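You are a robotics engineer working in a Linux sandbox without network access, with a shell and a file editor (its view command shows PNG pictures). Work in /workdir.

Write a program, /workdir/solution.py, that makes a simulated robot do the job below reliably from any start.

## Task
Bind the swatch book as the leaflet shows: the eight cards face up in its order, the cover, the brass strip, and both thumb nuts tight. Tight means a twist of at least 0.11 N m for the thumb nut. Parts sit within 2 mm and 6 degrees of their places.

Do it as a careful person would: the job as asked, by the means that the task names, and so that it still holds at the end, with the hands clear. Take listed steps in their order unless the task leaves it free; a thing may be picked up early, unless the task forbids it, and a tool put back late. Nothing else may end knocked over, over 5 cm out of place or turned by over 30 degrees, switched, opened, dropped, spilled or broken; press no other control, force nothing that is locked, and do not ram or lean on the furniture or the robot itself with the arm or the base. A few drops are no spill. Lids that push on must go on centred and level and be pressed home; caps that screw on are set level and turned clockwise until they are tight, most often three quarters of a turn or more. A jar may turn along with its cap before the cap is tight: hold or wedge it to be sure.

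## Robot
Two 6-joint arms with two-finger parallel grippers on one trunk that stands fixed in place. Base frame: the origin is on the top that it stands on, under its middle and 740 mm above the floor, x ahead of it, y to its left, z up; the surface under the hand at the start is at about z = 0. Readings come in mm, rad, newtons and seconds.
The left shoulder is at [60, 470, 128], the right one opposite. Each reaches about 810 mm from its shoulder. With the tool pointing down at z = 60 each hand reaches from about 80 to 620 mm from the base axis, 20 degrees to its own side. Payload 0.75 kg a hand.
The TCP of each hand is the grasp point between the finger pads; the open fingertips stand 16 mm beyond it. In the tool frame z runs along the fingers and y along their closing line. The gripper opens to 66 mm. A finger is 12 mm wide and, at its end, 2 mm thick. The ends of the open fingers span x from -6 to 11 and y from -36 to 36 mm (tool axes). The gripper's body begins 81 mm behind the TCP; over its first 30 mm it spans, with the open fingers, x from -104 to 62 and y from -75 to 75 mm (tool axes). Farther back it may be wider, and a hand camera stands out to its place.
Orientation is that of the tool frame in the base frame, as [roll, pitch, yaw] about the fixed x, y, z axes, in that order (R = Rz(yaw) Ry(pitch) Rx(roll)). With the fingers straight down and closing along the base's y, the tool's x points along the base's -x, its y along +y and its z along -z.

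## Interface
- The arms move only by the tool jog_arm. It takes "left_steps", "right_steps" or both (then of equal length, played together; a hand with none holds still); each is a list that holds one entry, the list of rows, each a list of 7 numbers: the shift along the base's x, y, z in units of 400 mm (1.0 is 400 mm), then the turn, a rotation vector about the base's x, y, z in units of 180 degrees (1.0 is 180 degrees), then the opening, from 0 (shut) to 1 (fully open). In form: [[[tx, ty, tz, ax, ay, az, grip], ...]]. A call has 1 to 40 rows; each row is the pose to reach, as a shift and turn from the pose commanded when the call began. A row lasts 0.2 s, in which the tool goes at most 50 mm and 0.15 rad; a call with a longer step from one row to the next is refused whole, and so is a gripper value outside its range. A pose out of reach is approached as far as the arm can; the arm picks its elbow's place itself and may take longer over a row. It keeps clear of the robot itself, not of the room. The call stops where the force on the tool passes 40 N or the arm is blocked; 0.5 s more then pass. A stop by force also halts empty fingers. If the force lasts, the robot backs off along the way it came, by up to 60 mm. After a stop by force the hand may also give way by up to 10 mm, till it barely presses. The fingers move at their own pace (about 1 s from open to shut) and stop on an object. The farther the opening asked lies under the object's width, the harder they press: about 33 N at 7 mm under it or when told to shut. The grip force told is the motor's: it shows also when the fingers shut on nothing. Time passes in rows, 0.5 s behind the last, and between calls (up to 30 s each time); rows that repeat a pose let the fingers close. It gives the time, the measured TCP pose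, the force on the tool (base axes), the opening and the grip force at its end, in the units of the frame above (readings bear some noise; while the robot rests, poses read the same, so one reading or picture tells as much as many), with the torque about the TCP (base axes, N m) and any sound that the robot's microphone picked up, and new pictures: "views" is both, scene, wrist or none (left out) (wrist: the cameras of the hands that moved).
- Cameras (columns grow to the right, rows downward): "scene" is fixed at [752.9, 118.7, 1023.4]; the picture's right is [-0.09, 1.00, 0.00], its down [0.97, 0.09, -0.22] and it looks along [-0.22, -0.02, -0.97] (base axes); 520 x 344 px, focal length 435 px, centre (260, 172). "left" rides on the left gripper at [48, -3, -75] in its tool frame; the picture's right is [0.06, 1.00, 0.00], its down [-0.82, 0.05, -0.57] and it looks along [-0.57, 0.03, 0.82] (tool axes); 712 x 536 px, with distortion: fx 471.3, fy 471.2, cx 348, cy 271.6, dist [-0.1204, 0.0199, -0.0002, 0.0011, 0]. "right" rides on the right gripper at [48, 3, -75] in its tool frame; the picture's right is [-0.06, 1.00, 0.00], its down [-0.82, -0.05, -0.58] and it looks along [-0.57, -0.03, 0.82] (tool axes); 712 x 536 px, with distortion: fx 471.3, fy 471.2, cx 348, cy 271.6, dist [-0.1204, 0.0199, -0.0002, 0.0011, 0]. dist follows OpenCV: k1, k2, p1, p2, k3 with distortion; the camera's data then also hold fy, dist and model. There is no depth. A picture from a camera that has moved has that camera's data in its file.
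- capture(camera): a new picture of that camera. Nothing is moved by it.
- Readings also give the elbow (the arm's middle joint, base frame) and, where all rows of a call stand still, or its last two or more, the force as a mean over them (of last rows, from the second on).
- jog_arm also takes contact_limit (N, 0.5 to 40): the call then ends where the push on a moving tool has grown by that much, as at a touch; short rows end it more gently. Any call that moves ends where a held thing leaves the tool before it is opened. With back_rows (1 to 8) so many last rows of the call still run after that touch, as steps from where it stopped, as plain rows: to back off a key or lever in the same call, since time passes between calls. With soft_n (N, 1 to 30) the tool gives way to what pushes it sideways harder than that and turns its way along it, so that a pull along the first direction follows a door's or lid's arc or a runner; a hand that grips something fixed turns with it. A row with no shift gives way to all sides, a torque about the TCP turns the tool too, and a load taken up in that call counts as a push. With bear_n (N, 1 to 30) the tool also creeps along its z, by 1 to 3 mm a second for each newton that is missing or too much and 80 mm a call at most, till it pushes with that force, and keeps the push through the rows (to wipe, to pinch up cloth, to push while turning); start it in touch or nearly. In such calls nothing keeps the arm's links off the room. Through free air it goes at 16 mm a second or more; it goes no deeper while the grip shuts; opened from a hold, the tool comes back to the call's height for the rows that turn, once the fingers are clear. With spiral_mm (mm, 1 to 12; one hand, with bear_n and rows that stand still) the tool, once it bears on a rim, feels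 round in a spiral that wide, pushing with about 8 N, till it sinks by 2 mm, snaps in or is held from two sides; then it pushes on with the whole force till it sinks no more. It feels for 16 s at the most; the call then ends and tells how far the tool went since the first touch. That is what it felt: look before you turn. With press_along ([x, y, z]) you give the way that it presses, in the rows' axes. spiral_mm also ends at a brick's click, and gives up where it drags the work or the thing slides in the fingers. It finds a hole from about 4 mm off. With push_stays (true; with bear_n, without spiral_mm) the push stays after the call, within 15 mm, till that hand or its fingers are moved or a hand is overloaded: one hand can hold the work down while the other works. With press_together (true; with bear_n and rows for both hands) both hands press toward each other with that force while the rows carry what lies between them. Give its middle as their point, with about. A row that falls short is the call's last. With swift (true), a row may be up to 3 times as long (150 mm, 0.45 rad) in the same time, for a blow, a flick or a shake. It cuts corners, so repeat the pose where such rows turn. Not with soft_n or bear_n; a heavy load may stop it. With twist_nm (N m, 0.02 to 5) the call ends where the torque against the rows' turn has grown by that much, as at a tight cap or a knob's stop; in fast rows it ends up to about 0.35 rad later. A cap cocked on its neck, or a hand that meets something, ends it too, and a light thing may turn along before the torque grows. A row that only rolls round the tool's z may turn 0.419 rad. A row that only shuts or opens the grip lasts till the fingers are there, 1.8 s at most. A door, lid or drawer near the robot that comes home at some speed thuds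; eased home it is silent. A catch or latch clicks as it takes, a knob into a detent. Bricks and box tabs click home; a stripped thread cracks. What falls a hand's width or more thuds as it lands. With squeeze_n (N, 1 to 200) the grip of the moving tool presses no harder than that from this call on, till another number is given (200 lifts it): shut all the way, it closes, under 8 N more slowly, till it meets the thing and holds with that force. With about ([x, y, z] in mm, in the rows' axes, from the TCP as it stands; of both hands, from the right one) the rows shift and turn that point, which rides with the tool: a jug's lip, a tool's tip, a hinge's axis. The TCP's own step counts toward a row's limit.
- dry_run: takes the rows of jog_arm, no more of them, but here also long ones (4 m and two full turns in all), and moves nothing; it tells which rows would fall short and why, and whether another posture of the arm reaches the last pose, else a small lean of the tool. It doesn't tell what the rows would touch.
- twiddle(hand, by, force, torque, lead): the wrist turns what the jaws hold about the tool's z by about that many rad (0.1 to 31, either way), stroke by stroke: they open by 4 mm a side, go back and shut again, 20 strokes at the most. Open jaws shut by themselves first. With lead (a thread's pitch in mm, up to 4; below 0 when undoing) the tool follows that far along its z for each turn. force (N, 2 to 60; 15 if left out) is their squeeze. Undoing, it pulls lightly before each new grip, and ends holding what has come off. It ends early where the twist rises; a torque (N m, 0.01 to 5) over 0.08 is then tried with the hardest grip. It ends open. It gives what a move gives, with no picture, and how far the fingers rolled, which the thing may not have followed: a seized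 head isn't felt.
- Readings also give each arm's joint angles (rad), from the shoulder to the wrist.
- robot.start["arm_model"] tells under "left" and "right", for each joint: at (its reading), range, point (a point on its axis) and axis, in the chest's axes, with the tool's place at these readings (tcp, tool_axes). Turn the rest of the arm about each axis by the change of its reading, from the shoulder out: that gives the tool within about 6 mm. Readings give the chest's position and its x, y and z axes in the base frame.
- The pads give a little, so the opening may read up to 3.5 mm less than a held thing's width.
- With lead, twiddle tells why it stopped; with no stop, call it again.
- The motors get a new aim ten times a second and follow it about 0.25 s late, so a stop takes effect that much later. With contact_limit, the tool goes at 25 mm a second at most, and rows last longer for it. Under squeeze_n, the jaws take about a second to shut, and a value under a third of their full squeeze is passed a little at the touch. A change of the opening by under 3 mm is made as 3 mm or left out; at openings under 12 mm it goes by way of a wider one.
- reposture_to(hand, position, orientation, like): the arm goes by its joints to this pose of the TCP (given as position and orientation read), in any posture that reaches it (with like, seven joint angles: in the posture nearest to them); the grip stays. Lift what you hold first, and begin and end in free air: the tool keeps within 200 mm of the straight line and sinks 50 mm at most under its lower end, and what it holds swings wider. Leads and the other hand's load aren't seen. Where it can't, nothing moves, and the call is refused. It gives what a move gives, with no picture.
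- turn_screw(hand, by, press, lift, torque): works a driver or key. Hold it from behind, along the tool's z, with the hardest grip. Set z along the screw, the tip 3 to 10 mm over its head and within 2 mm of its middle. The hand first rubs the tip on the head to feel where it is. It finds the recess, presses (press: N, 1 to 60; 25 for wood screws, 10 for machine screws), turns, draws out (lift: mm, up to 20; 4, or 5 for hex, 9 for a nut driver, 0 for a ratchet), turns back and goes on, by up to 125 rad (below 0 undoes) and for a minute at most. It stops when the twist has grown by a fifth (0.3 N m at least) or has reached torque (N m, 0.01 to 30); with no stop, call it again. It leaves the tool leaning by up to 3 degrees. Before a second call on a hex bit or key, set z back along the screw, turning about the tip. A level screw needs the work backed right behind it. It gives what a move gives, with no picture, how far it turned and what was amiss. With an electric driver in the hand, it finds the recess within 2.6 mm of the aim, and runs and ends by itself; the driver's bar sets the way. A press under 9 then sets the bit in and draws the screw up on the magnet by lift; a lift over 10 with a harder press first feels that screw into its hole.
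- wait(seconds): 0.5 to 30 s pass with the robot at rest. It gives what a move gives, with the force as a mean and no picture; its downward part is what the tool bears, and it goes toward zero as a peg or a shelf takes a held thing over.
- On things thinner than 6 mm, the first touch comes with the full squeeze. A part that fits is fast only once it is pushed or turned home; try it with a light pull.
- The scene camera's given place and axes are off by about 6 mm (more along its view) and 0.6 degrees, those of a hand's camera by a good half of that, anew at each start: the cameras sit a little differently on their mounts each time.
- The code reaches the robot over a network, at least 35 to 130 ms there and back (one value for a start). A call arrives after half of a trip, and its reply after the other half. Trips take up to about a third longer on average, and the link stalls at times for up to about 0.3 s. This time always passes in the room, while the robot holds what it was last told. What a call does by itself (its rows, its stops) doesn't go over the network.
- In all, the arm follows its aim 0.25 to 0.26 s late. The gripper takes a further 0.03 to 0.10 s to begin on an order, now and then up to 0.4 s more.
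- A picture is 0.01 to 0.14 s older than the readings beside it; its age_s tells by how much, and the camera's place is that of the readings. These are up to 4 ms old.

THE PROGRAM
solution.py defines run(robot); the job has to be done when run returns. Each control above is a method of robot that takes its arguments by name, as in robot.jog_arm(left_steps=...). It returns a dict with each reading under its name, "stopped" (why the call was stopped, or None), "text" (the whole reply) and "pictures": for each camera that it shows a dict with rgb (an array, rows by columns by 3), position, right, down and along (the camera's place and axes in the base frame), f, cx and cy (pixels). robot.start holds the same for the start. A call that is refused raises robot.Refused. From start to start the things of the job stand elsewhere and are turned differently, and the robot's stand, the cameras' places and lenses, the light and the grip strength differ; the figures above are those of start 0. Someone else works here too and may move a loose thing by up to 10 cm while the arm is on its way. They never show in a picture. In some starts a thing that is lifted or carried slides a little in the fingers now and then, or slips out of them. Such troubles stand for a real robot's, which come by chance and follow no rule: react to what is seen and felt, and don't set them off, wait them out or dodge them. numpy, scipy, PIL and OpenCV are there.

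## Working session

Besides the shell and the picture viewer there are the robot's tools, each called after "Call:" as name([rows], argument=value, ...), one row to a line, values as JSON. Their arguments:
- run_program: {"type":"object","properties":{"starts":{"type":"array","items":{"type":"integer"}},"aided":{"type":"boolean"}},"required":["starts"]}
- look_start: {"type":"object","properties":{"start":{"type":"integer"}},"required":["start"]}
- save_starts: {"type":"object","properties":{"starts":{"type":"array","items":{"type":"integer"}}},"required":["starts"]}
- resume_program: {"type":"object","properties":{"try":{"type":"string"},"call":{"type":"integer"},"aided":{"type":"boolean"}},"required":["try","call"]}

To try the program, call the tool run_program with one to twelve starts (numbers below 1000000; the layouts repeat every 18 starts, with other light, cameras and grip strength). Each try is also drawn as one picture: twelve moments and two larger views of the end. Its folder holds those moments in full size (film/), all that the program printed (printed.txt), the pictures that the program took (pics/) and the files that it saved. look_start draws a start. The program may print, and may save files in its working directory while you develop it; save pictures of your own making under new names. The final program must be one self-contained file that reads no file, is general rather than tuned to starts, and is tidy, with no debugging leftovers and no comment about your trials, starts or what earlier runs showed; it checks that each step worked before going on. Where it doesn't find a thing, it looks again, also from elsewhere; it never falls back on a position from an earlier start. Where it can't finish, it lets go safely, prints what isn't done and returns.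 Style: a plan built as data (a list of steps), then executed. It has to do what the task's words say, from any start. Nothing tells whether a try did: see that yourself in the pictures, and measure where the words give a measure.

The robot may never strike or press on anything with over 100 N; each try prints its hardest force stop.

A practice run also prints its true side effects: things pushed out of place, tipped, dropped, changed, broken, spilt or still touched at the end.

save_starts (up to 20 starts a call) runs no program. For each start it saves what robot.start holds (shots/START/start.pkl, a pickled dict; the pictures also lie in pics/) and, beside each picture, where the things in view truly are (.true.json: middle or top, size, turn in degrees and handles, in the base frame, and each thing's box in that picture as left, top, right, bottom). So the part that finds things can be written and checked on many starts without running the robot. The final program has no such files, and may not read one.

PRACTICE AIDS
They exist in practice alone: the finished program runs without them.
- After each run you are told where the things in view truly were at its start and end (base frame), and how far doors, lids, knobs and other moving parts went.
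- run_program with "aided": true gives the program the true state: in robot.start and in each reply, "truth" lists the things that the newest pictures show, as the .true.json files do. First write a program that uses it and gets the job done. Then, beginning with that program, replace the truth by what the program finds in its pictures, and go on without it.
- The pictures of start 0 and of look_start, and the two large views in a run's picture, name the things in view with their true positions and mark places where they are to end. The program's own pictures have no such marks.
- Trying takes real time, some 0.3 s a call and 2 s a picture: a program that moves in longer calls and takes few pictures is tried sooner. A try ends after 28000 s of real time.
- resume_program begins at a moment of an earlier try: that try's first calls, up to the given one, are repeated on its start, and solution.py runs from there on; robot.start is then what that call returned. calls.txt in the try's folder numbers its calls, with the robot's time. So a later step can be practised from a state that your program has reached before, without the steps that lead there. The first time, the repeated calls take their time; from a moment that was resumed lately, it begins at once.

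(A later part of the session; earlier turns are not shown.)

```bash
cd /workdir/dev; cat p7_*.py p8_*.py
```

```text
# ---------------------------------------------------------------------------
# The bench: what is known of the work place, and moving about in it
# ---------------------------------------------------------------------------

LOOKOUTS = [(-70, 200, 200), (-30, 150, 130), (0, 230, 170), (-60, 120, 220), (-60, 20, 190), (30, 90, 150), (-110, 300, 190)]


class Bench:
    def __init__(self, robot):
        self.robot = robot
        self.edges, self.fixtures = board_model()
        self.back, self.plates = plate("back"), {name: plate(name) for name in LEAFLET_ORDER}
        self.nuts = [thumb_nut("first thumb nut"), thumb_nut("second thumb nut")]
        self.parts = [self.back, *self.plates.values(), *self.nuts]
        self.back.pose, self.back.seat, self.leaflet = JIG, np.eye(4), []
        self.arms = [Arm(robot, hand) for hand in ("left", "right")]
        self.place_board(View(robot.start["pictures"]["scene"]))

    @property
    def stack_height(self):
        return sum(part.size[2] for part in self.plates.values() if part.seat is not None)

    @property
    def posts(self):
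        return [(self.back.pose @ shift(x, HOLE_Y, POST_HEIGHT / 2), (2.5, 2.5, POST_HEIGHT / 2)) for x in (-HOLE_X, HOLE_X)]

    def lying(self, but=None):
        away = [but] + [arm.held for arm in self.arms]
        return [part for part in self.parts if part.pose is not None and part not in away]

    def ground(self, but=None):
        """The boxes on which a part may lie flat."""
        table, board = (shift(z=-50), (1000, 1000, 50)), (shift(z=MAT_Z / 2), (*BOARD_HALF, MAT_Z / 2))
        return [table, board] + self.fixtures + [part.box() for part in self.lying(but)]

    def obstacles(self, but=None):
        return self.ground(but) + self.posts + self.leaflet

    def screens(self, arm, but=None):
        """The boxes that may hide things from a hand's camera."""
        held = [arm.held.box(arm.pose @ arm.grip)] if arm.held not in (None, but) else []
        return self.fixtures + held + [part.box() for part in self.lying(but)]

    # Finding

    def place_board(self, view):
        """Takes the places of the board and the leaflet from a scene picture. Tells whether it shows the board."""
        board = find_board(view)
        if board is not None:
            foot = find_leaflet(view)
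            if foot is not None:
                self.leaflet = [(foot @ shift(-LEAFLET_SIZE[0] / 2, 0, -2), (*np.divide(LEAFLET_SIZE, 2), 6))]
            for arm in self.arms:
                arm.place_board(board)
        return board is not None

    def lay(self, view, part, place):
        """Notes a part as lying where the camera's line of sight through a place meets what is there."""
        eye, boxes = view.pose[:3, 3], self.ground(part) + self.posts
        for _ in range(2):
            pose = part.resting(place, boxes)
            place = shift(*(eye - place[:3, 3]) * (pose[2, 3] - 4 * part.is_nut - place[2, 3]) / (eye[2] - place[2, 3])) @ place
        part.pose = part.resting(place, boxes)

    def spot(self, view, wanted):
        """Looks for loose parts anywhere in a picture. Only the part whose turn it is may have fallen on the book."""
        loose, book = [part for part in self.parts if part.seat is None], [part for part in self.parts if part.seat is not None]
        block_out(view, self.leaflet + [part.box() for part in book if part.colour == BRASS])
        for part in (part for part in loose if not part.is_nut):
            place = find_plate(view, part) if part in wanted else None
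            if place is not None:
                self.lay(view, part, place)
            block_out(view, [other.box() for other in book + [part] if other.pose is not None] + self.posts)
        places = find_nuts(view)
        for nut in sorted((part for part in loose if part.is_nut), key=lambda nut: nut.pose is None):
            near = [index for index, place in enumerate(places) if nut.pose is not None and norm((place - nut.pose)[:2, 3]) < 15]
            if near:
                places.pop(near[0])
            elif places and nut in wanted:
                self.lay(view, nut, places.pop(0))

    def survey(self):
        """Finds all loose parts with the scene camera."""
        for arm in self.arms:
            self.park(arm)
        view = View(self.robot.capture(camera="scene")["pictures"]["scene"])
        if not self.place_board(view):
            raise Setback("the scene camera does not show the board")
        self.spot(view, self.parts)

    def lookout(self, arm, x, y, z):
        side = np.sign(arm.shoulder[1])
        self.travel(arm, shift(x, side * y, z) @ turn("z", -side * 30) @ DOWN)
        return self.look(arm)

    def get_bearings(self, arm):
        """Lets a hand's camera see the board from high up, and then from lower down."""
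        for place in LOOKOUTS:
            self.lookout(arm, *place)
            if len(arm.sightings) >= 3:
                return
        raise Setback(f"the {arm.hand} camera does not make out the board")

    def clues(self, part):
        """Pauses whenever it has a place for a part: where it was, then by the scene camera, then by those of the hands."""
        if part.pose is not None:
            yield
        part.pose = None
        self.survey()
        for arm, place in [(None, None), *itertools.product(self.arms, LOOKOUTS[2:])]:
            if arm:
                self.spot(self.lookout(arm, *place), [part])
            if part.pose is not None:
                yield
            part.pose = None

    # Looking closely

    def register(self, arm, view, edges, least, reach, slack=0.0):
        """Learns from these edges in a hand's picture where that hand truly is. Tells whether they were there."""
        tool = inverse(arm.mount)
        fit = fit_edges(view, edges, inverse(view.pose), tool, np.hypot(1.3 * arm.doubt(), least), self.screens(arm), reach)
        if fit.share < 0.4 or fit.found < 10:
            return False
        arm.learn(inverse(fit.pose) @ tool, fit.covariance + np.diag(spread(0.3 * slack, slack) ** 2))
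        view.pose = arm.pose @ arm.mount
        return True

    def look(self, arm):
        """A picture of a hand's camera, placed by the board in it; if need be by the loose parts first."""
        arm.learn()
        view = arm.view()
        if max(arm.doubt()[:3]) > 0.025 or not self.register(arm, view, self.edges, spread(0.4, 1.2), 24):
            landmarks = sum((part.edges.at(part.pose) for part in self.lying()), self.edges)
            if self.register(arm, view, landmarks, spread(1.5, 5), 80, slack=2.0):
                self.register(arm, view, self.edges, spread(0.2, 0.6), 12)
        return view

    def match(self, arm, view, part, guess, sigma, reach, edges=None):
        """Fits a part to the picture near a guess. The fit's pose is on the board."""
        boxes = [(inverse(guess) @ pose, half) for pose, half in self.screens(arm, part)]
        seen = inverse(view.pose) @ guess
        fit = fit_edges(view, part.edges if edges is None else edges, seen, seen, sigma, boxes, reach)
        fit.pose = twist(untwist(view.pose @ fit.pose))
        return fit

    def ways_to_lie(self, part):
        """Guesses at a lying part's pose, each with its spread; first the pose on record."""
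        if part.is_nut:
            yield part.pose, spread(0.5, (4, 4, 0.15)) if toppled(part.pose) < 6 else spread((4, 4, 0.1), 2)
            middle = (part.pose @ NUT_MIDDLE)[:3, 3]
            levels = heights(grid(12, 12, 6).reshape(-1, 3) + middle, self.ground(part))
            for (by, count), level in itertools.product(((0, 1), (21, 6), (43, 10), (90, 12), (180, 1)), {min(levels), max(levels)}):
                for toward in np.arange(count) * 360 / count:
                    yield part.tipped((*middle[:2], level), toward, by), spread((8, 8, 0.1), 4.5) if by else spread(0.5, (6, 6, 3))
        else:
            yield part.pose, spread((1.5, 1.5, 2.5), (4, 4, 1.5))
            starts = part.pose, part.resting(part.pose, self.ground(part))
            for (roll, pitch, rise), start in itertools.product(
                    ((0, 0, 0), (20, 0, 5), (-20, 0, 5), (0, 14, 10), (0, -14, 10), (0, 0, 18), (38, 0, 12), (-38, 0, 12)), starts):
                yield raised(start, rise) @ turn("x", roll) @ turn("y", pitch), spread((8, 6, 6), (7, 7, 7))

    def locate(self, arm, part):
        """Looks where a lying part is exactly. Tells whether it is about where it was seen."""
        view, fits = self.look(arm), []
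        for guess, sigma in self.ways_to_lie(part):
            for reach in (80 if fits else 50, 8):
                edges = nut_outline((inverse(guess) @ view.pose)[:3, 3]) if part.is_nut else None
                fit = self.match(arm, view, part, guess, sigma, reach, edges)
                guess = fit.pose
                if not fits:
                    break
            fit.merit += 3 * (not fits or toppled(fit.pose) < 3)
            fits.append(fit)
            if fit.good and fit.share > 0.88 and (len(fits) == 1 or not part.is_nut):
                break
        best = max(fits, key=lambda fit: fit.merit)
        if best.good and part.is_nut:
            tipping = Rotation.align_vectors([best.pose[:3, 2]], [part.pose[:3, 2]])[0].as_matrix()
            part.pose = frame(tipping @ part.pose[:3, :3], best.pose[:3, 3])
        elif best.good:
            part.pose = best.pose
        return best.good

    def check_grip(self, arm):
        """Looks how the part sits in the fingers, unless its face is turned away."""
        view, part = self.look(arm), arm.held
        if toppled(inverse(arm.grip) @ arm.mount @ DOWN) > 60 and part.is_nut:
            return
        near = spread(1, (2, 2, 0.3)) if part.is_nut else spread((3, 5, 2), 2)
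        for sigma, reach in ((near, 40), (spread((4, 15, 3), (8, 2, 5)), 100)):
            fit = self.match(arm, view, part, arm.pose @ arm.grip, sigma, reach)
            if fit.good:
                arm.grip = inverse(arm.pose) @ fit.pose
                return
        raise Setback(f"the {part.name} is not in the fingers as it should be")

    def sight_nut(self, arm, nut):
        """Looks where a nut on its post is at the height on record; on brass only its hole shows well. Gives the eye."""
        view = self.look(arm)
        seen = inverse(view.pose) @ nut.pose
        fit = fit_edges(view, nut_hole(STEP), seen, seen, spread(0.05, (2.5, 2.5, 0.05)), reach=36)
        if fit.found < 7:
            raise Setback(f"the {nut.name} is not on its post")
        nut.pose = frame(self.back.pose[:3, :3], (view.pose @ fit.pose)[:3, 3])
        return view.pose[:3, 3]

    def locate_posts(self, view, above):
        """The back has some play in its jig."""
        seen = inverse(view.pose) @ self.back.pose
        edges = post_edges(inverse(seen)[:3, 3], above)
        fit = fit_edges(view, edges, seen, seen, spread((0.01, 0.01, 0.4), (0.6, 0.6, 0.01)), reach=12)
        if fit.share > 0.5:
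            self.back.pose = twist(untwist(view.pose @ fit.pose))

    # Moving

    def room(self, arm, joints, balls, obstacles):
        return least_gap(np.vstack([balls_at(arm.pose_at(joints), balls), arm.link_balls(joints)]), obstacles)

    def travel(self, arm, goal):
        """Takes a hand to a pose, by a way that is high enough to clear everything."""
        for other in self.arms:
            if other is not arm:
                self.park(other)
        self.swing(arm, arm.reach(goal))

    def swing(self, arm, end):
        balls, obstacles = hand_balls(arm.width), self.obstacles()
        if arm.held:
            balls = np.vstack([balls, np.pad(carry(arm.grip, arm.held.underside()), ((0, 0), (0, 1)), constant_values=4)])
        wanted = min(14.0, *(self.room(arm, joints, balls, obstacles) - 1 for joints in (arm.joints, end)))
        best = (-np.inf, None)
        for first, last in sorted(itertools.product((0, 30, 60, 110), repeat=2), key=sum):
            way = [arm.joints, arm.above(arm.joints, first), arm.above(end, last), end]
            room = min(self.room(arm, joints, balls, obstacles) for start, stop in zip(way, way[1:])
                       for joints in np.linspace(start, stop, 2 + int(norm(stop - start) / 0.06)))
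            best = max(best, (room, way), key=lambda entry: entry[0])
            if room > wanted:
                break
        arm.follow(best[1][1:], 34.0)

    def lift(self, arm):
        """Lifts the held part straight up, and off the posts if it is on them or beside them."""
        pose, top = arm.pose @ arm.grip, self.back.pose[2, 3] + POST_HEIGHT
        near = covered(np.array([post[:3, 3] for post, _ in self.posts]), [arm.held.box(pose)], 12).any()
        rise = max(22.0, near * (top + 8 - carry(pose, arm.held.underside())[:, 2].min()))
        arm.rise(rise, rise)

    def park(self, arm):
        """Puts a hand straight ahead of its shoulder, out of the other's way and out of the scene camera's sight of the board."""
        pose = shift(*arm.shoulder + (330, 0, 50)) @ DOWN
        if norm((arm.pose - pose)[:3, 3]) > 50:
            self.swing(arm, arm.reach(pose))
            arm.settle()


# ---------------------------------------------------------------------------
# Choosing the hand, the grip and, where one grip cannot do it, a place to rest a part on the way
# ---------------------------------------------------------------------------

TO_SEAT, RELAY, DRAG = range(3)


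@dataclass
class Leg:
    """One move of a part."""
    cost: float
    arm: Arm
    grasp: np.ndarray       # the hand's pose in the part's frame
    to: np.ndarray          # the part's pose at the end
    kind: int = TO_SEAT


RELAY_COST = 4.0
NUT_RELEASES = [(0, 0.0), (18, 1.5), (43, 6.0), (90, 18.0)]     # tilts at which a nut may be set down, with their costs
STROKE, CLEAR_OF_NUT = 3.0, 36.0


def opening_for(part):
    return min(FULL_OPENING, part.size[1] + 14)


def plate_grasps(part):
    """Grips across a plate, with their costs. The fingertips reach below it, or stand on what it lies on."""
    heavy = 1.0 if part.name in CARD_COLOURS else 2.0
    for flip, lean, offset, (dip, cost) in itertools.product((0, 180), range(-35, 36, 5), (0, -12, 12, -24, 24, -42, 42),
                                                             ((4.0, 0.0), (0.0, 3.0))):
        hand = turn("z", flip) @ DOWN @ turn("y", lean)
        tips = carry(hand, TIP_CORNERS)
        depth = part.size[2] + dip * (1 + abs(lean) / 100) + tips[:, 2].min()
        yield cost * (1 + abs(lean) / 10) + heavy * (offset / 30) ** 2, shift(offset - tips[:, 0].mean(), 0, -depth) @ hand


def nut_grasps(leans):
    """Grips across a nut's head, with their costs. Without a lean the hand's axis is the nut's."""
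    for yaw, lean, (depth, cost) in itertools.product(range(0, 360, 15), leans, ((5.2, 0.0), (2.5, 3.0))):
        hand = turn("z", yaw) @ DOWN @ turn("y", lean)
        yield cost + min((lean / 60) ** 2, 2), NUT_MIDDLE @ hand @ shift(-min(abs(lean) / 20, 2.6), 0, depth - TIP_CORNERS[0, 2])


def touches():
    """Ways to set the shut fingertips on a plate's face, with their costs."""
    for yaw, lean, offset in itertools.product(range(0, 360, 30), range(-30, 31, 15), (0, -20, 20)):
        hand = turn("z", yaw) @ DOWN @ turn("y", lean)
        yield (offset / 20) ** 2, shift(*(offset, 0, 0) - min(carry(hand, TIP_CORNERS), key=lambda tip: tip[2])) @ hand


def strain(arm, pose, rise):
    """What speaks against a pose of the hand: a lean, a slanting view, an arm near its full stretch."""
    stretch = arm.stretch(raised(pose, rise))
    if stretch > 0.982 or pose[2, 2] > -0.6:
        return math.inf
    slant = max(0.0, tilt(pose @ arm.mount) - 36)
    return (tilt(pose) / 25) ** 2 + (slant / 20) ** 2 + 3 * float(ramp(stretch, 0.94, 0.982)) ** 2


def crowding(bench, arm, pose, balls, obstacles, overlap):
    """What speaks against a pose of the hand for lack of room. The balls may overlap things by that much."""
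    joints = arm.joints_for(pose)
    if joints is None or abs(joints[5]) > 2.9:
        return math.inf
    room = bench.room(arm, joints, balls, obstacles)
    return math.inf if room < -overlap else (min(room, 0.0) / 1.5) ** 2 + (joints[5] / 4) ** 2


def best_leg(bench, part, start, ends, grasps, end_rise, limit=40.0, widths=None):
    """The cheapest way to take a part from a pose to any of the ends with one grip, or None."""
    obstacles, balls = bench.obstacles(part), hand_balls(*widths or (part.size[1], opening_for(part)))
    options = []
    for arm, (cost, grasp) in itertools.product(bench.arms, grasps):
        cost += strain(arm, start @ grasp, 45)
        if cost < limit:
            options += [Leg(cost + extra + strain(arm, end @ grasp, end_rise), arm, grasp, end) for extra, end in ends]
    best, at_start = None, {}
    for leg in sorted(options, key=lambda leg: leg.cost):
        if leg.cost >= limit:
            break
        key = leg.arm.hand, id(leg.grasp)
        if key not in at_start:
            at_start[key] = crowding(bench, leg.arm, start @ leg.grasp, balls, obstacles, 2.8)
        leg.cost += at_start[key]
        if leg.cost < limit:
            leg.cost += crowding(bench, leg.arm, raised(leg.to @ leg.grasp, 4), balls, obstacles, 9.0)
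        if leg.cost < limit:
            best, limit = leg, leg.cost
    return best


def grasps_of(part):
    if not part.is_nut:
        return list(plate_grasps(part))
    reach = 50 + 10 * round(toppled(part.pose) / 10)
    return list(nut_grasps(range(-reach, reach + 1, 10)))


def free_places(bench, part):
    """Where a part can be put down for a while, each place with its poses and their costs, the best pose first."""
    others = [other.box() for other in bench.lying(part)]
    if not part.is_nut:
        return [[(0.0, rest @ shift(z=part.size[2]) @ turn("z", yaw))] for rest in CARD_RESTS for yaw in (0, 180)
                if not covered(carry(rest, grid(66, 33, 11)), others, 4).any()]
    points, spots = grid(100, 140, 10, MAT_Z).reshape(-1, 3), []
    for point in sorted(points[~covered(points, bench.fixtures + others, 28)], key=lambda point: norm(point[:2] - JIG[:2, 3])):
        if len(spots) < 3 and all(norm(point - spot) > 70 for spot in spots):
            spots.append(point)
    spin = turn("z", math.degrees(math.atan2(part.pose[2, 1], -part.pose[2, 0])) * (6 < toppled(part.pose) < 170))
    return [[(cost, part.tipped(spot, toward, by) @ spin) for by, cost in NUT_RELEASES if by < toppled(part.pose) + 10
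             for toward in range(0, 360, 30)] for spot in spots]


def best_drag(bench, part):
    """The way to pull a plate with the fingertips to where there is most room for a grip, or None."""
    boxes, points, balls = bench.ground(part) + bench.posts, part.underside(4.0), hand_balls(part.size[1], opening_for(part))
    hands = [shift(offset, 0, TIP_CORNERS[0, 2] - part.size[2]) @ DOWN for offset in (0, -20, 20, -40, 40)]
    options = []
    for angle in range(0, 360, 30):
        pose = part.pose
        for step in range(1, 10):
            moved = shift(*carry(turn("z", angle), (5, 0, 0))) @ pose
            under = carry(moved, points)
            if np.max(heights(under, boxes) - under[:, 2]) > 3:
                break
            pose = part.resting(moved, boxes)
            if step % 3 == 0:
                room = max(least_gap(balls_at(pose @ hand, balls[balls[:, 2] > -60]), boxes) for hand in hands)
                options.append((tilt(pose) / 4 + max(0.0, 3 - room) + step / 8 + abs(pose[0, 3]) / 50, pose))
    leg = best_leg(bench, part, part.pose, options, list(touches()), 30, widths=(0,)) if options else None
    return leg and Leg(leg.cost, leg.arm, leg.grasp, leg.to, DRAG)


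def best_carry(bench, part, seat):
    """The next carry that brings a part to its seat on the back, or None."""
    turns = range(0, 360, 15) if part.is_nut else (0, 180) if part.name == "strip" else (0,)
    seats = [(0.0, bench.back.pose @ seat @ turn("z", yaw)) for yaw in turns]
    grasps = grasps_of(part)
    final = list(nut_grasps([0])) if part.is_nut else grasps
    rise = POST_HEIGHT + part.size[2] + 24 - seat[2, 3]
    tipped = part.is_nut and toppled(part.pose) > 6
    best = None if tipped else best_leg(bench, part, part.pose, seats, final, rise)
    for ends in free_places(bench, part):
        limit = (best.cost if best else 70.0) - RELAY_COST
        onward = best_leg(bench, part, ends[0][1], seats, final, rise, limit)
        rest = onward.cost if onward else 2 * RELAY_COST if tipped else 50.0
        first = best_leg(bench, part, part.pose, ends, grasps, 35, limit - rest) if rest < limit else None
        if first:
            best = Leg(first.cost + rest + RELAY_COST, first.arm, first.grasp, first.to, RELAY)
    return best


def next_leg(bench, part, seat):
    """A carry; or for a plate that lies steeply, hemmed in, or has twice eluded the fingers, a pull toward the open."""
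    awkward = not part.is_nut and (part.misses % 3 == 2 or tilt(part.pose) > 16 and part.pose[2, 3] < 35)
    leg = best_drag(bench, part) if awkward else None
    return leg or best_carry(bench, part, seat) or (None if part.is_nut else best_drag(bench, part))


def watcher(bench, part, pose):
    """A hand whose camera looks at this pose of a part from near by."""
    for arm in bench.arms:
        if norm((arm.pose - pose)[:3, 3]) < 100:
            return arm
    leg = best_leg(bench, part, raised(pose, 60), [(0.0, raised(pose, 60))], grasps_of(bench.back), 0)
    if leg is None:
        raise Setback(f"no hand can get a look at the {part.name}")
    bench.travel(leg.arm, leg.to @ leg.grasp)
    return leg.arm


def round_nut(bench, nut, yaw):
    """The hand's pose for turning a nut that is on its post."""
    return frame(bench.back.pose[:3, :3], nut.pose[:3, 3]) @ shift(z=8) @ turn("z", yaw) @ DOWN


def best_stroke(bench, nut):
    """The hand that has most room to turn a nut on its post, and the yaw from which its strokes start."""
    obstacles, balls, options = bench.obstacles(nut), hand_balls(CLEAR_OF_NUT), []
    for arm, yaw in itertools.product(bench.arms, range(0, 360, 20)):
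        poses = [round_nut(bench, nut, yaw - angle) for angle in np.linspace(0, math.degrees(STROKE), 9)]
        postures = [arm.joints_for(pose) for pose in poses] if arm.stretch(poses[0]) < 0.98 else [None]
        if all(joints is not None for joints in postures):
            rolls = np.array(postures)[:, 5]
            if np.ptp(rolls) < STROKE + 0.2 and np.abs(rolls).max() < 2.85:
                room = min(bench.room(arm, joints, balls[balls[:, 2] < -30], obstacles) for joints in postures)
                options.append((strain(arm, poses[0], 30) + max(0.0, 15 - room) / 3 + abs(rolls.mean()) / 10, arm, yaw))
    if not options:
        raise Setback(f"no hand can turn the {nut.name}")
    return min(options, key=lambda option: option[0])[1:]
```

```bash
cd /workdir/dev; cat p9_*.py pa_*.py
```

```text
# ---------------------------------------------------------------------------
# Handling
# ---------------------------------------------------------------------------

def relocate(bench, arm, part):
    before = part.pose
    if not bench.locate(arm, part) or not alike(before, part.pose, 30, 15):
        raise Setback(f"the {part.name} is not where it was seen")


def approach(bench, part, seat):
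    """Takes an open hand over a part. Gives the move to make with it from there."""
    for _ in bench.clues(part):
        for attempt in range(4):
            leg, expected = next_leg(bench, part, seat), part.pose
            if leg is None:
                break
            bench.travel(leg.arm, raised(part.pose @ leg.grasp, 45))
            leg.arm.set_opening(opening_for(part))
            if not bench.locate(leg.arm, part):
                break
            if alike(expected, part.pose, 4 + 4 * attempt, 6):
                return leg
    raise Setback(f"the {part.name} is not to be found where a hand can get at it")


def pick(bench, arm, part, grasp):
    for _ in range(3):
        arm.come_down(raised(part.pose @ grasp, 16), 1.0)
        relocate(bench, arm, part)
        miss = gap(arm.pose, part.pose @ grasp)
        if norm(miss[3:5]) < 2.5 and norm(miss[:3]) < math.radians(2.5):
            break
    arm.sink(part.pose @ grasp)
    arm.set_opening(0, squeeze_n=12 if part.name in CARD_COLOURS else 20)
    part.misses += 1
    if not arm.holds(part):
        raise Setback(f"the fingers did not close on the {part.name}")
    arm.held, arm.grip = part, inverse(arm.pose) @ part.pose
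    bench.lift(arm)
    bench.check_grip(arm)
    part.misses = 0


def drag(arm, part, touch, to):
    arm.set_opening(0, squeeze_n=12)
    arm.come_down(raised(part.pose @ touch, 8), 1.5)
    arm.sink(part.pose @ touch)
    arm.wipe((to - part.pose)[:3, 3] * (1, 1, 0))
    part.pose, part.misses = to, 0
    arm.rise(40)
    arm.settle()


def let_go(arm):
    part = arm.held
    arm.set_opening(opening_for(part))
    part.pose, arm.held = arm.pose @ arm.grip, None


def set_down(bench, arm, place):
    part = arm.held
    arm.come_down(raised(place @ inverse(arm.grip), 10), 1.0)
    arm.sink(raised(place @ inverse(arm.grip), 1.0))
    let_go(arm)
    if toppled(part.pose) < 30:
        part.pose = part.resting(part.box()[0], bench.ground(part))
    arm.rise(40)


def fetch(bench, part, seat):
    """Gets a part into a hand that can take it to its seat. Gives that carry."""
    for _ in range(7):
        leg = approach(bench, part, seat)
        if leg.kind == DRAG:
            drag(leg.arm, part, leg.grasp, leg.to)
        else:
            pick(bench, leg.arm, part, leg.grasp)
            if leg.kind == TO_SEAT:
                return leg
            bench.travel(leg.arm, raised(leg.to @ inverse(leg.arm.grip), 35))
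            bench.check_grip(leg.arm)
            set_down(bench, leg.arm, leg.to)
        leg.arm.set_opening(opening_for(part))
        bench.locate(leg.arm, part)
    raise Setback(f"the {part.name} does not come within reach")


def put_aside(bench, arm):
    part = arm.held
    bench.lift(arm)
    part.pose, grasp = arm.pose @ arm.grip, inverse(arm.grip)
    obstacles, balls = bench.obstacles(part), hand_balls(part.size[1], opening_for(part))
    _, place = min(((cost + strain(arm, end @ grasp, 35) + crowding(bench, arm, raised(end @ grasp, 4), balls, obstacles, 9.0), end)
                    for ends in free_places(bench, part) for cost, end in ends), key=lambda option: option[0])
    bench.travel(arm, raised(place @ grasp, 35))
    set_down(bench, arm, place)


# ---------------------------------------------------------------------------
# Binding
# ---------------------------------------------------------------------------

SEATING = 0.08                  # N m: more than a nut takes while it runs free
TWISTS = (0.14, 0.125, 0.112)   # N m: the proofs of tightness; the job asks for 0.11
FEED = PITCH / math.tau         # mm for each radian


def off_posts(bench, part, pose):
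    """For a part at this pose: how far its holes are beside the posts at worst, and their greatest height over the back."""
    holes = [(0, 0)] if part.is_nut else [(x, 0 if part.name == "strip" else HOLE_Y) for x in (-HOLE_X, HOLE_X)]
    holes = carry(inverse(bench.back.pose) @ pose, [(x, y, -part.size[2]) for x, y in holes])
    return float(np.hypot(np.abs(holes[:, 0]) - HOLE_X, holes[:, 1] - HOLE_Y).max()), float(holes[:, 2].max())


def thread(bench, arm, seat):
    """Lowers the held part over the posts' tips. Gives the hand's pose for any height of the part over the back."""
    part = arm.held
    seat = shift(z=part.size[2] - seat[2, 3]) @ seat

    def over(height):
        return bench.back.pose @ raised(seat, height) @ inverse(arm.grip)

    bench.travel(arm, over(POST_HEIGHT + 24))
    bench.check_grip(arm)
    for attempt in range(8):
        arm.come_down(over(POST_HEIGHT + 3.5), 0.35)
        bench.check_grip(arm)
        if off_posts(bench, part, arm.pose @ arm.grip)[0] < (0.55 if part.is_nut else 0.8) + 0.1 * attempt:
            arm.sink(over(POST_HEIGHT + 1))
            arm.sink(over(POST_HEIGHT - (4 if part.is_nut else 7)))
            bench.check_grip(arm)
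            beside, height = off_posts(bench, part, arm.pose @ arm.grip)
            if beside < 1.8 and height < POST_HEIGHT - 1.8:
                return over
        arm.rise(14)
    raise Setback(f"the {part.name} does not go onto the posts")


def plate_seat(bench, part):
    return shift(0, HOLE_Y * (part.name == "strip"), bench.stack_height + part.size[2])


def stack(bench, name):
    """Puts a plate on the posts, on top of those that are there."""
    part = bench.plates[name]
    leg = fetch(bench, part, plate_seat(bench, part))
    over = thread(bench, leg.arm, inverse(bench.back.pose) @ leg.to)
    tips = carry(inverse(leg.arm.grip), TIP_CORNERS)[:, 2].min() + part.size[2]
    leg.arm.sink(over(bench.stack_height + 1.5 + max(0.0, -tips)))
    let_go(leg.arm)
    leg.arm.rise(60)


def is_stacked(bench, name):
    part, below = bench.plates[name], bench.stack_height
    seat = plate_seat(bench, part)
    if part.pose is not None and norm((part.pose - bench.back.pose @ seat)[:2, 3]) > 25:
        return False
    arm = watcher(bench, part, bench.back.pose @ seat)
    view = bench.look(arm)
    fit = bench.match(arm, view, part, bench.back.pose @ seat, spread((4, 1, 0.7), (0.8, 0.8, 3)), 24)
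    if not fit.good:
        return False
    bench.locate_posts(view, seat[2, 3])
    part.pose = fit.pose
    beside, height = off_posts(bench, part, part.pose)
    if beside < 2.2 and -2.5 < height - below < 9:
        part.pose, part.seat = bench.back.pose @ seat, seat
    return part.seat is not None


def nut_seat(index):
    return shift((-HOLE_X, HOLE_X)[index], HOLE_Y, THREAD_START + NUT_SIZE[2])


def start_nut(bench, index):
    """Sets a nut on its post."""
    leg = fetch(bench, bench.nuts[index], nut_seat(index))
    thread(bench, leg.arm, inverse(bench.back.pose) @ leg.to)
    let_go(leg.arm)
    leg.arm.rise(22)


def measure_nut(bench, arm, nut, yaw):
    """Sights a nut on its post from two sides. Gives how far it is beside the post, and how far above the strip."""
    crossing, pull = np.zeros((3, 3)), np.zeros(3)
    for angle in (math.degrees(STROKE), 0):
        bench.travel(arm, raised(round_nut(bench, nut, yaw - angle), 30))
        eye = bench.sight_nut(arm, nut)
        ray = nut.pose[:3, 3] - eye
        across = np.eye(3) - np.outer(ray, ray) / (ray @ ray)
        crossing, pull = crossing + across, pull + across @ eye
    nut.pose = frame(nut.pose[:3, :3], np.linalg.solve(crossing, pull))
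    beside, height = off_posts(bench, nut, nut.pose)
    return beside, height - bench.stack_height


def is_on_post(bench, index):
    nut = bench.nuts[index]
    elsewhere, nut.pose = nut.pose, bench.back.pose @ nut_seat(index)
    try:
        arm, yaw = best_stroke(bench, nut)
        beside, height = measure_nut(bench, arm, nut, yaw)
    except Setback:
        beside = height = math.inf
    if beside < 2.2 and -1.5 < height < 8:
        nut.seat = nut_seat(index)
    elif not 4 < height < 16:
        nut.pose = elsewhere
    return nut.seat is not None


def roll_freely(arm, angle, correction):
    if arm.roll(angle, correction):
        raise Setback(f"the {arm.hand} fingers caught on something")


def centre_on(arm, goal):
    """Brings the open fingers exactly to a pose, by rolling to and fro."""
    for attempt in range(6):
        miss = gap(arm.pose, goal) * (1, 1, 0, 1, 1, 1)
        if max(math.degrees(norm(miss[:2])), norm(miss[3:5]), abs(miss[5])) < 1.3 + 0.2 * attempt:
            return
        roll_freely(arm, 1.2, 0.85 * miss)
        roll_freely(arm, -1.2, np.zeros(6))
    raise Setback(f"the {arm.hand} hand does not come to rest over the nut")


def stroke(bench, arm, nut, yaw, angle, torque, pace):
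    """Grips a nut, turns it clockwise and goes back with open fingers. Tells whether the nut stood up to that torque."""
    press = 1.2 * min(angle, 1.0)
    bench.sight_nut(arm, nut)
    centre_on(arm, round_nut(bench, nut, yaw))
    arm.set_opening(0, squeeze_n=200)
    if not arm.holds(nut):
        raise Setback(f"the fingers did not close on the {nut.name}")
    start = arm.pose
    stopped = arm.roll(angle, np.r_[0, 0, 0, 0, 0, -FEED * angle - press], torque, pace)
    arm.set_opening(CLEAR_OF_NUT)
    turned = math.radians(heading(inverse(start) @ arm.pose @ turn("z", -90)) + 90)
    roll_freely(arm, -turned, np.r_[0, 0, 0, 0, 0, press + FEED * (angle - turned)])
    nut.pose = raised(nut.pose, -np.clip(off_posts(bench, nut, nut.pose)[1] - bench.stack_height, 0, FEED * max(turned, 0)))
    return stopped


def tighten(bench, index):
    """Runs a nut down till it meets the strip, and then tries it with more than the twist asked."""
    nut, twists = bench.nuts[index], list(TWISTS)
    arm, yaw = best_stroke(bench, nut)
    _, height = measure_nut(bench, arm, nut, yaw)
    arm.settle()
    arm.set_opening(CLEAR_OF_NUT)
    centre_on(arm, raised(round_nut(bench, nut, yaw), 11))
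    for _ in range(math.ceil(max(height, 0) / (FEED * STROKE)) + 8):
        near = off_posts(bench, nut, nut.pose)[1] - bench.stack_height < 1.5
        if stroke(bench, arm, nut, yaw, STROKE, SEATING if near else TWISTS[0], 0.1 if near else 0.3):
            nut.tight = stroke(bench, arm, nut, yaw, 0.5, twists.pop(0), 0.05)
            if nut.tight or not twists:
                break
    arm.rise(22)


def is_tight(bench, index):
    nut = bench.nuts[index]
    if nut.tight:
        arm, yaw = best_stroke(bench, nut)
        nut.tight = measure_nut(bench, arm, nut, yaw)[1] < 1.8
    return nut.tight


# ---------------------------------------------------------------------------
# The job
# ---------------------------------------------------------------------------

def get_ready(bench):
    bench.survey()
    for arm in bench.arms:
        bench.get_bearings(arm)


def is_ready(bench):
    return all(len(arm.sightings) >= 3 for arm in bench.arms)


def stand_clear(bench):
    """Empties the hands and takes them out of the way."""
    for arm in bench.arms:
        if arm.held:
            arm.set_opening(0)
            if arm.holds(arm.held):
                put_aside(bench, arm)
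            else:
                arm.held.pose, arm.held = None, None
        if arm.pose[2, 3] < 120:
            arm.set_opening(min(FULL_OPENING, max(arm.opening, arm.width + 12)))
            arm.rise(60)
    for arm in bench.arms:
        bench.park(arm)


def is_clear(bench):
    return all(arm.held is None and arm.pose[2, 3] > 120 for arm in bench.arms)


@dataclass
class Step:
    what: str
    action: object
    check: object
    arguments: tuple = ()
    tries: int = 8
    vital: bool = True      # the steps after it build on it


PLAN = [Step("find the kit", get_ready, is_ready),
        *(Step(f"put the {name} on the posts", stack, is_stacked, (name,)) for name in LEAFLET_ORDER),
        *(Step(f"set thumb nut {index + 1} on its post", start_nut, is_on_post, (index,)) for index in (0, 1)),
        *(Step(f"tighten thumb nut {index + 1}", tighten, is_tight, (index,), tries=3, vital=False) for index in (0, 1))]
FINISH = Step("take the hands clear", stand_clear, is_clear, tries=3)


def carry_out(bench, step):
    """Does a step and checks it. After trouble it clears the hands, looks anew, and goes on from what it finds."""
    for attempt in range(step.tries):
        try:
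            if attempt:
                stand_clear(bench)
                bench.survey()
                if step.check(bench, *step.arguments):
                    return True
            step.action(bench, *step.arguments)
            if step.check(bench, *step.arguments):
                return True
            print(f"Trouble with '{step.what}': it does not pass its check")
        except (Setback, bench.robot.Refused, ValueError) as trouble:
            print(f"Trouble with '{step.what}': {trouble}")
    return False


def run(robot):
    bench, undone = Bench(robot), []
    for index, step in enumerate(PLAN):
        if not carry_out(bench, step):
            undone += PLAN[index:] if step.vital else [step]
            if step.vital:
                break
    if not carry_out(bench, FINISH):
        undone.append(FINISH)
    print("Not done: " + "; ".join(step.what for step in undone) if undone else "The swatch book is bound.")
```

```bash
cd /workdir/dev; cat devtools.py log.py drops.py xr.py
```

```text
import pickle,time,json,os
np.set_printoptions(linewidth=200,suppress=True,precision=2)
def layout():
    c,a,b=80,188,275; z=19.5
    d={'black':(-c,-a,z,0),'purple':(c,b,z,180),'blue':(-c,-b,z,180),'green':(c,a,z,0),'yellow':(c,-b,z,180),'orange':(-c,b,z,180),'red':(-c,a,z,0),'pink':(c,-a,z,180),'cover':(35,0,21,90),'strip':(108,0,21,90),'back':(-75,0,17,90)}
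    return {k:shift(*v[:3])@turn('z',v[3]) for k,v in d.items()}
def draw(view,fit,im=None,s=1):
    if im is None: im=cv2.resize(view.rgb[:,:,::-1].astype(np.uint8),None,fx=s,fy=s,interpolation=cv2.INTER_CUBIC)
    if fit.edges is None: return im
    a=view.project(carry(fit.pose,fit.edges.point-fit.edges.half*.6)); b=view.project(carry(fit.pose,fit.edges.point+fit.edges.half*.6))
    for p,q,w in zip(a,b,fit.weight):
        cv2.line(im,tuple((((p+.5)*s-.5)*16).astype(int)),tuple((((q+.5)*s-.5)*16).astype(int)),(0,255,0) if w>.15 else (0,0,255),1,cv2.LINE_AA,4)
    return im
def deg(d): return np.concatenate([np.degrees(d[:3]),d[3:]])
def show(T): return np.r_[T[:3,3],Rotation.from_matrix(T[:3,:3]).as_euler('xyz',degrees=True)]

_n=[0]; _ctx={'im':None,'tag':''}
def _flush():
    if _ctx['im'] is not None: cv2.imwrite(f"o{_n[0]:03d}.jpg",_ctx['im'],[1,80]); _ctx['im']=None
_fit=fit_edges
def fit_edges(view,edges,guess,pivot,sigma,boxes=(),reach=40):
    f=_fit(view,edges,guess,pivot,sigma,boxes,reach)
    if _ctx.get('view') is not view: _flush(); _n[0]+=1; _ctx['view']=view
    who=sys._getframe(1); w=who.f_code.co_name
    if w=='match':
        w+=' '+who.f_locals['part'].name[:6]; up=who.f_back
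        if up.f_code.co_name=='locate' and len(up.f_locals['fits'])>0: return f
    _ctx['im']=draw(view,f,_ctx['im'])
    d=deg(untwist(inverse(pivot)@f.pose@inverse(guess)@pivot))
    if w not in ('<genexpr>','__init__'): print(f"  o{_n[0]} {w} r{reach} {f.found:.0f} {f.share:.2f} d",d)
    return f
import sys
def _wrap(owner,name,after=None,before=None):
    g=globals() if owner is None else None
    f=g[name] if g else getattr(owner,name)
    def w(*a,**k):
        if before: before(*a,**k)
        r=f(*a,**k)
        if after: after(r,*a,**k)
        return r
    if g: g[name]=w
    else: setattr(owner,name,w)
class Rec:
    def __init__(s,r): s.r=r; s.calls=0; s.caps=0; s.start=r.start; s.Refused=r.Refused; s.clock=0; s.truth=None
    def __getattr__(s,k):
        def f(**kw):
            s.calls+=1; s.caps+=k=='capture'; r=getattr(s.r,k)(**kw); s.clock=r.get('clock',s.clock); s.truth=r.get('truth',s.truth)
            if r.get('stopped'): print('  STOP',k,r['stopped'])
            if k=='twiddle' or 'sound' in r or 'heard' in r.get('text',''): print('  TEXT',k,[l for l in r['text'].split('\n') if not l.startswith(('left_','right_','chest','clock','truth'))])
            return r
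        return f
def _c(a): return f'[{a.robot.calls} {a.robot.clock:.0f}s]'
_wrap(Arm,'come_down',lambda r,a,g,w: print(_c(a),'come_down',a.hand,deg(gap(a.pose,g))))
_wrap(Arm,'sink',lambda r,a,g: print(_c(a),'sink',a.hand,deg(gap(a.pose,g))))
_wrap(Arm,'set_opening',lambda r,a,o,**k: o==0 and print(_c(a),'grip',a.width,r[a.hand+'_grip_force']))
_wrap(None,'off_posts',lambda r,b,p,T: sys._getframe(2).f_code.co_name in ('stroke','tighten','measure_nut') or print('     off_posts %.2f h %.1f'%r,show(inverse(b.back.pose)@T)))
_wrap(None,'next_leg',lambda l,b,p,s: print(f"== {p.name} NO LEG",show(p.pose)) if l is None else print(f"== {p.name} {'SRD'[l.kind]} {l.arm.hand} c{l.cost:.1f} lean{math.degrees(math.asin(l.grasp[2,0])):.0f} off{carry(l.grasp,[2.6,0,12])[0]:.0f} from",show(p.pose),'' if l.kind==0 else f'via {show(l.to)}'))
_wrap(Bench,'locate_posts',lambda r,b,v,h: print('     back',show(b.back.pose)))
_wrap(Bench,'survey',lambda r,b: print('survey',[(p.name[:6],None if p.pose is None else show(p.pose)[[0,1,5]].round().tolist()) for p in b.parts if p.seat is None]))

def checkpoint(b,tag):
    _flush(); nm=lambda p: p and p.name
    st={'arms':[{k:v for k,v in vars(a).items() if k not in ('robot','chain','held')}|{'held':nm(a.held),'chain':vars(a.chain)} for a in b.arms],'parts':[(p.pose,p.seat,p.tight) for p in b.parts],'leaflet':b.leaflet}
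    pickle.dump(st,open(f'cp{b.robot.calls}.pkl','wb')); print(f'CHECKPOINT {b.robot.calls} {b.robot.clock:.0f}s',tag)
def restore(robot,path):
    st=pickle.load(open(path,'rb')); b=Bench.__new__(Bench); b.robot=robot; robot.calls=int(path.split('cp')[-1][:-4])
    b.edges,b.fixtures=board_model(); b.back,b.plates=plate('back'),{n:plate(n) for n in LEAFLET_ORDER}; b.nuts=[thumb_nut('first thumb nut'),thumb_nut('second thumb nut')]
    b.parts=[b.back,*b.plates.values(),*b.nuts]; b.leaflet=st['leaflet']; b.arms=[]
    for p,(P,S,*t) in zip(b.parts,st['parts']): p.pose,p.seat,p.tight=P,S,bool(t and t[0])
    b.back.seat=np.eye(4)
    if not isinstance(b.leaflet,list): b.leaflet=[(b.leaflet@shift(-LEAFLET_SIZE[0]/2,0,-2),(*np.divide(LEAFLET_SIZE,2),6))]
    for d in st['arms']:
        a=Arm.__new__(Arm); a.__dict__.update(d); a.robot=robot; a.chain=Chain.__new__(Chain); a.chain.__dict__.update(d['chain'])
        a.held=next((p for p in b.parts if p.name==d['held']),None); b.arms.append(a)
        if 'aim' not in d: a.aim=a.chain.forward(a.joints)
    return b
_looks=[]
def _keep(v,b,a):
    _looks.append({'n':_n[0],'cap':a.robot.caps,'hand':a.hand,'pose':v.pose,'tool':a.pose,'width':a.width,'mount':a.mount,'held':a.held and a.held.name,'grip':a.grip,'parts':{p.name:(p.pose,p.seat) for p in b.parts},'who':[sys._getframe(i).f_code.co_name for i in (2,3)]})
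    pickle.dump(_looks,open('looks.pkl','wb'))
_wrap(Bench,'look',_keep)

_wrap(Arm,'roll',lambda r,a,an,c,*x,**k: r and print(_c(a),'roll %.2f'%an,r,a.width,show(a.pose)[:3]))
_wrap(None,'centre_on',lambda r,a,g: print(_c(a),'centre',deg(gap(a.pose,g))[[0,1,3,4,5]]))
_wrap(None,'measure_nut',lambda r,b,a,n,y: print(_c(a),'measure beside %.2f h %.2f'%r,show(n.pose)[:3]))
_carry_out=carry_out
def carry_out(b,step):
    checkpoint(b,step.what+' t%.0f'%(time.time()-_t0)); return _carry_out(b,step)
_wrap(None,'stand_clear',before=lambda b: checkpoint(b,'before recover'))
def _loc(r,b,a,p):
    t=''
    if b.robot.truth and (not r or toppled(p.pose)>3):
        t=[(np.round(carry(inverse(a.board),x['centre'])).tolist(),x['yaw'],x['tilt']) for x in b.robot.truth if ('nut' if p.is_nut else p.name) in x['name']]
    if not r or t: print('  LOCATE',p.name,r,show(p.pose),'top %.0f'%toppled(p.pose),t)
    if r and _ctx['im'] is not None:
        v=_ctx['view']; e=nut_outline((inverse(p.pose)@v.pose)[:3,3]) if p.is_nut else p.edges
        for q in v.pixels(carry(p.pose,e.point)): cv2.circle(_ctx['im'],tuple(int(np.clip(x,-999,9999)) for x in q.round()),1,(255,0,255),-1)
_wrap(Bench,'locate',_loc)
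_wrap(Arm,'wipe',lambda r,a,by: print(_c(a),'wiped',by,show(a.pose)))
_wrap(None,'stroke',lambda r,b,a,n,y,an,tq,pc: print(_c(a),'stroke',an,tq,r,'h %.2f'%(n.pose[2,3]-57.2)))
_wrap(Bench,'lookout',lambda r,b,a,*p: print(_c(a),'lookout',a.hand,p))
_run=run; _t0=time.time()
def run(robot):
    robot=Rec(robot); _run(robot); _flush(); print('real',time.time()-_t0,'cpu',time.process_time())
def resume(robot,path,first,recovering=False):
    b=restore(Rec(robot),path)
    if recovering: stand_clear(b); b.survey()
    for step in PLAN[first:]+[FINISH]:
        if not carry_out(b,step): break
    _flush()
import builtins
_logf=open('log.txt','w',buffering=1)
def print(*a,**k):
    builtins.print(*a,file=_logf)
    if a and str(a[0]).startswith(('Trouble','Not done','The swatch','real')): builtins.print(*a)

# dev only: make the fingers open by chance while carrying
import random
DROP={'p':0.6,'left':None,'done':set(),'rng':None}
_jog=Arm.jog
def jog(self,steps,**o):
    fr=sys._getframe(1); names=[]
    while fr: names.append(fr.f_code.co_name); fr=fr.f_back
    if self.held is None or 'put_aside' in names or 'stand_clear' in names or names[0]=='set_opening':
        if self.held is None: DROP['left']=None
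        return _jog(self,steps,**o)
    R=DROP['rng']=DROP['rng'] or random.Random(int(abs(self.robot.start['left_position'][0]*1000+self.robot.start['right_position'][1]*77)))
    if DROP['left'] is None:
        DROP['left']=(R.choice(['swing']*3+['come_down']),R.random()**0.5) if self.held.name not in DROP['done'] and R.random()<(1.0 if self.held.is_nut else DROP['p']) else ('never',0)
    where,share=DROP['left']
    if where not in names or (where=='swing' and len(steps)<4): return _jog(self,steps,**o)
    k=int(share*len(steps)); steps=steps[:k+3]; wide=min(66,self.width+8)/66
    rows=[[*map(float,s[3:]/400),*map(float,s[:3]/math.pi),wide if i>=k else 0.0] for i,s in enumerate(steps)]
    self.note(self.robot.jog_arm(**{f"{self.hand}_steps":[rows]})); self.aim=displaced(self.aim,steps[-1])
    DROP['done'].add(self.held.name); DROP['left']=None
    print('DROPPED',self.held.name,where,show(self.pose@self.grip))
    self.opening=wide*66; self.jog=None; del self.jog
    _jog(self,[np.zeros(6)]*2); self.rise_after=True; h=self.held; self.held=None; self.rise(15); self.held=h; self.opening=0.0
    raise Setback('synthetic drop')
Arm.jog=jog
PLAN[13:]=[]

def run(robot): resume(robot,'/workdir/runs/027_start0/cp838.pkl',14)
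```

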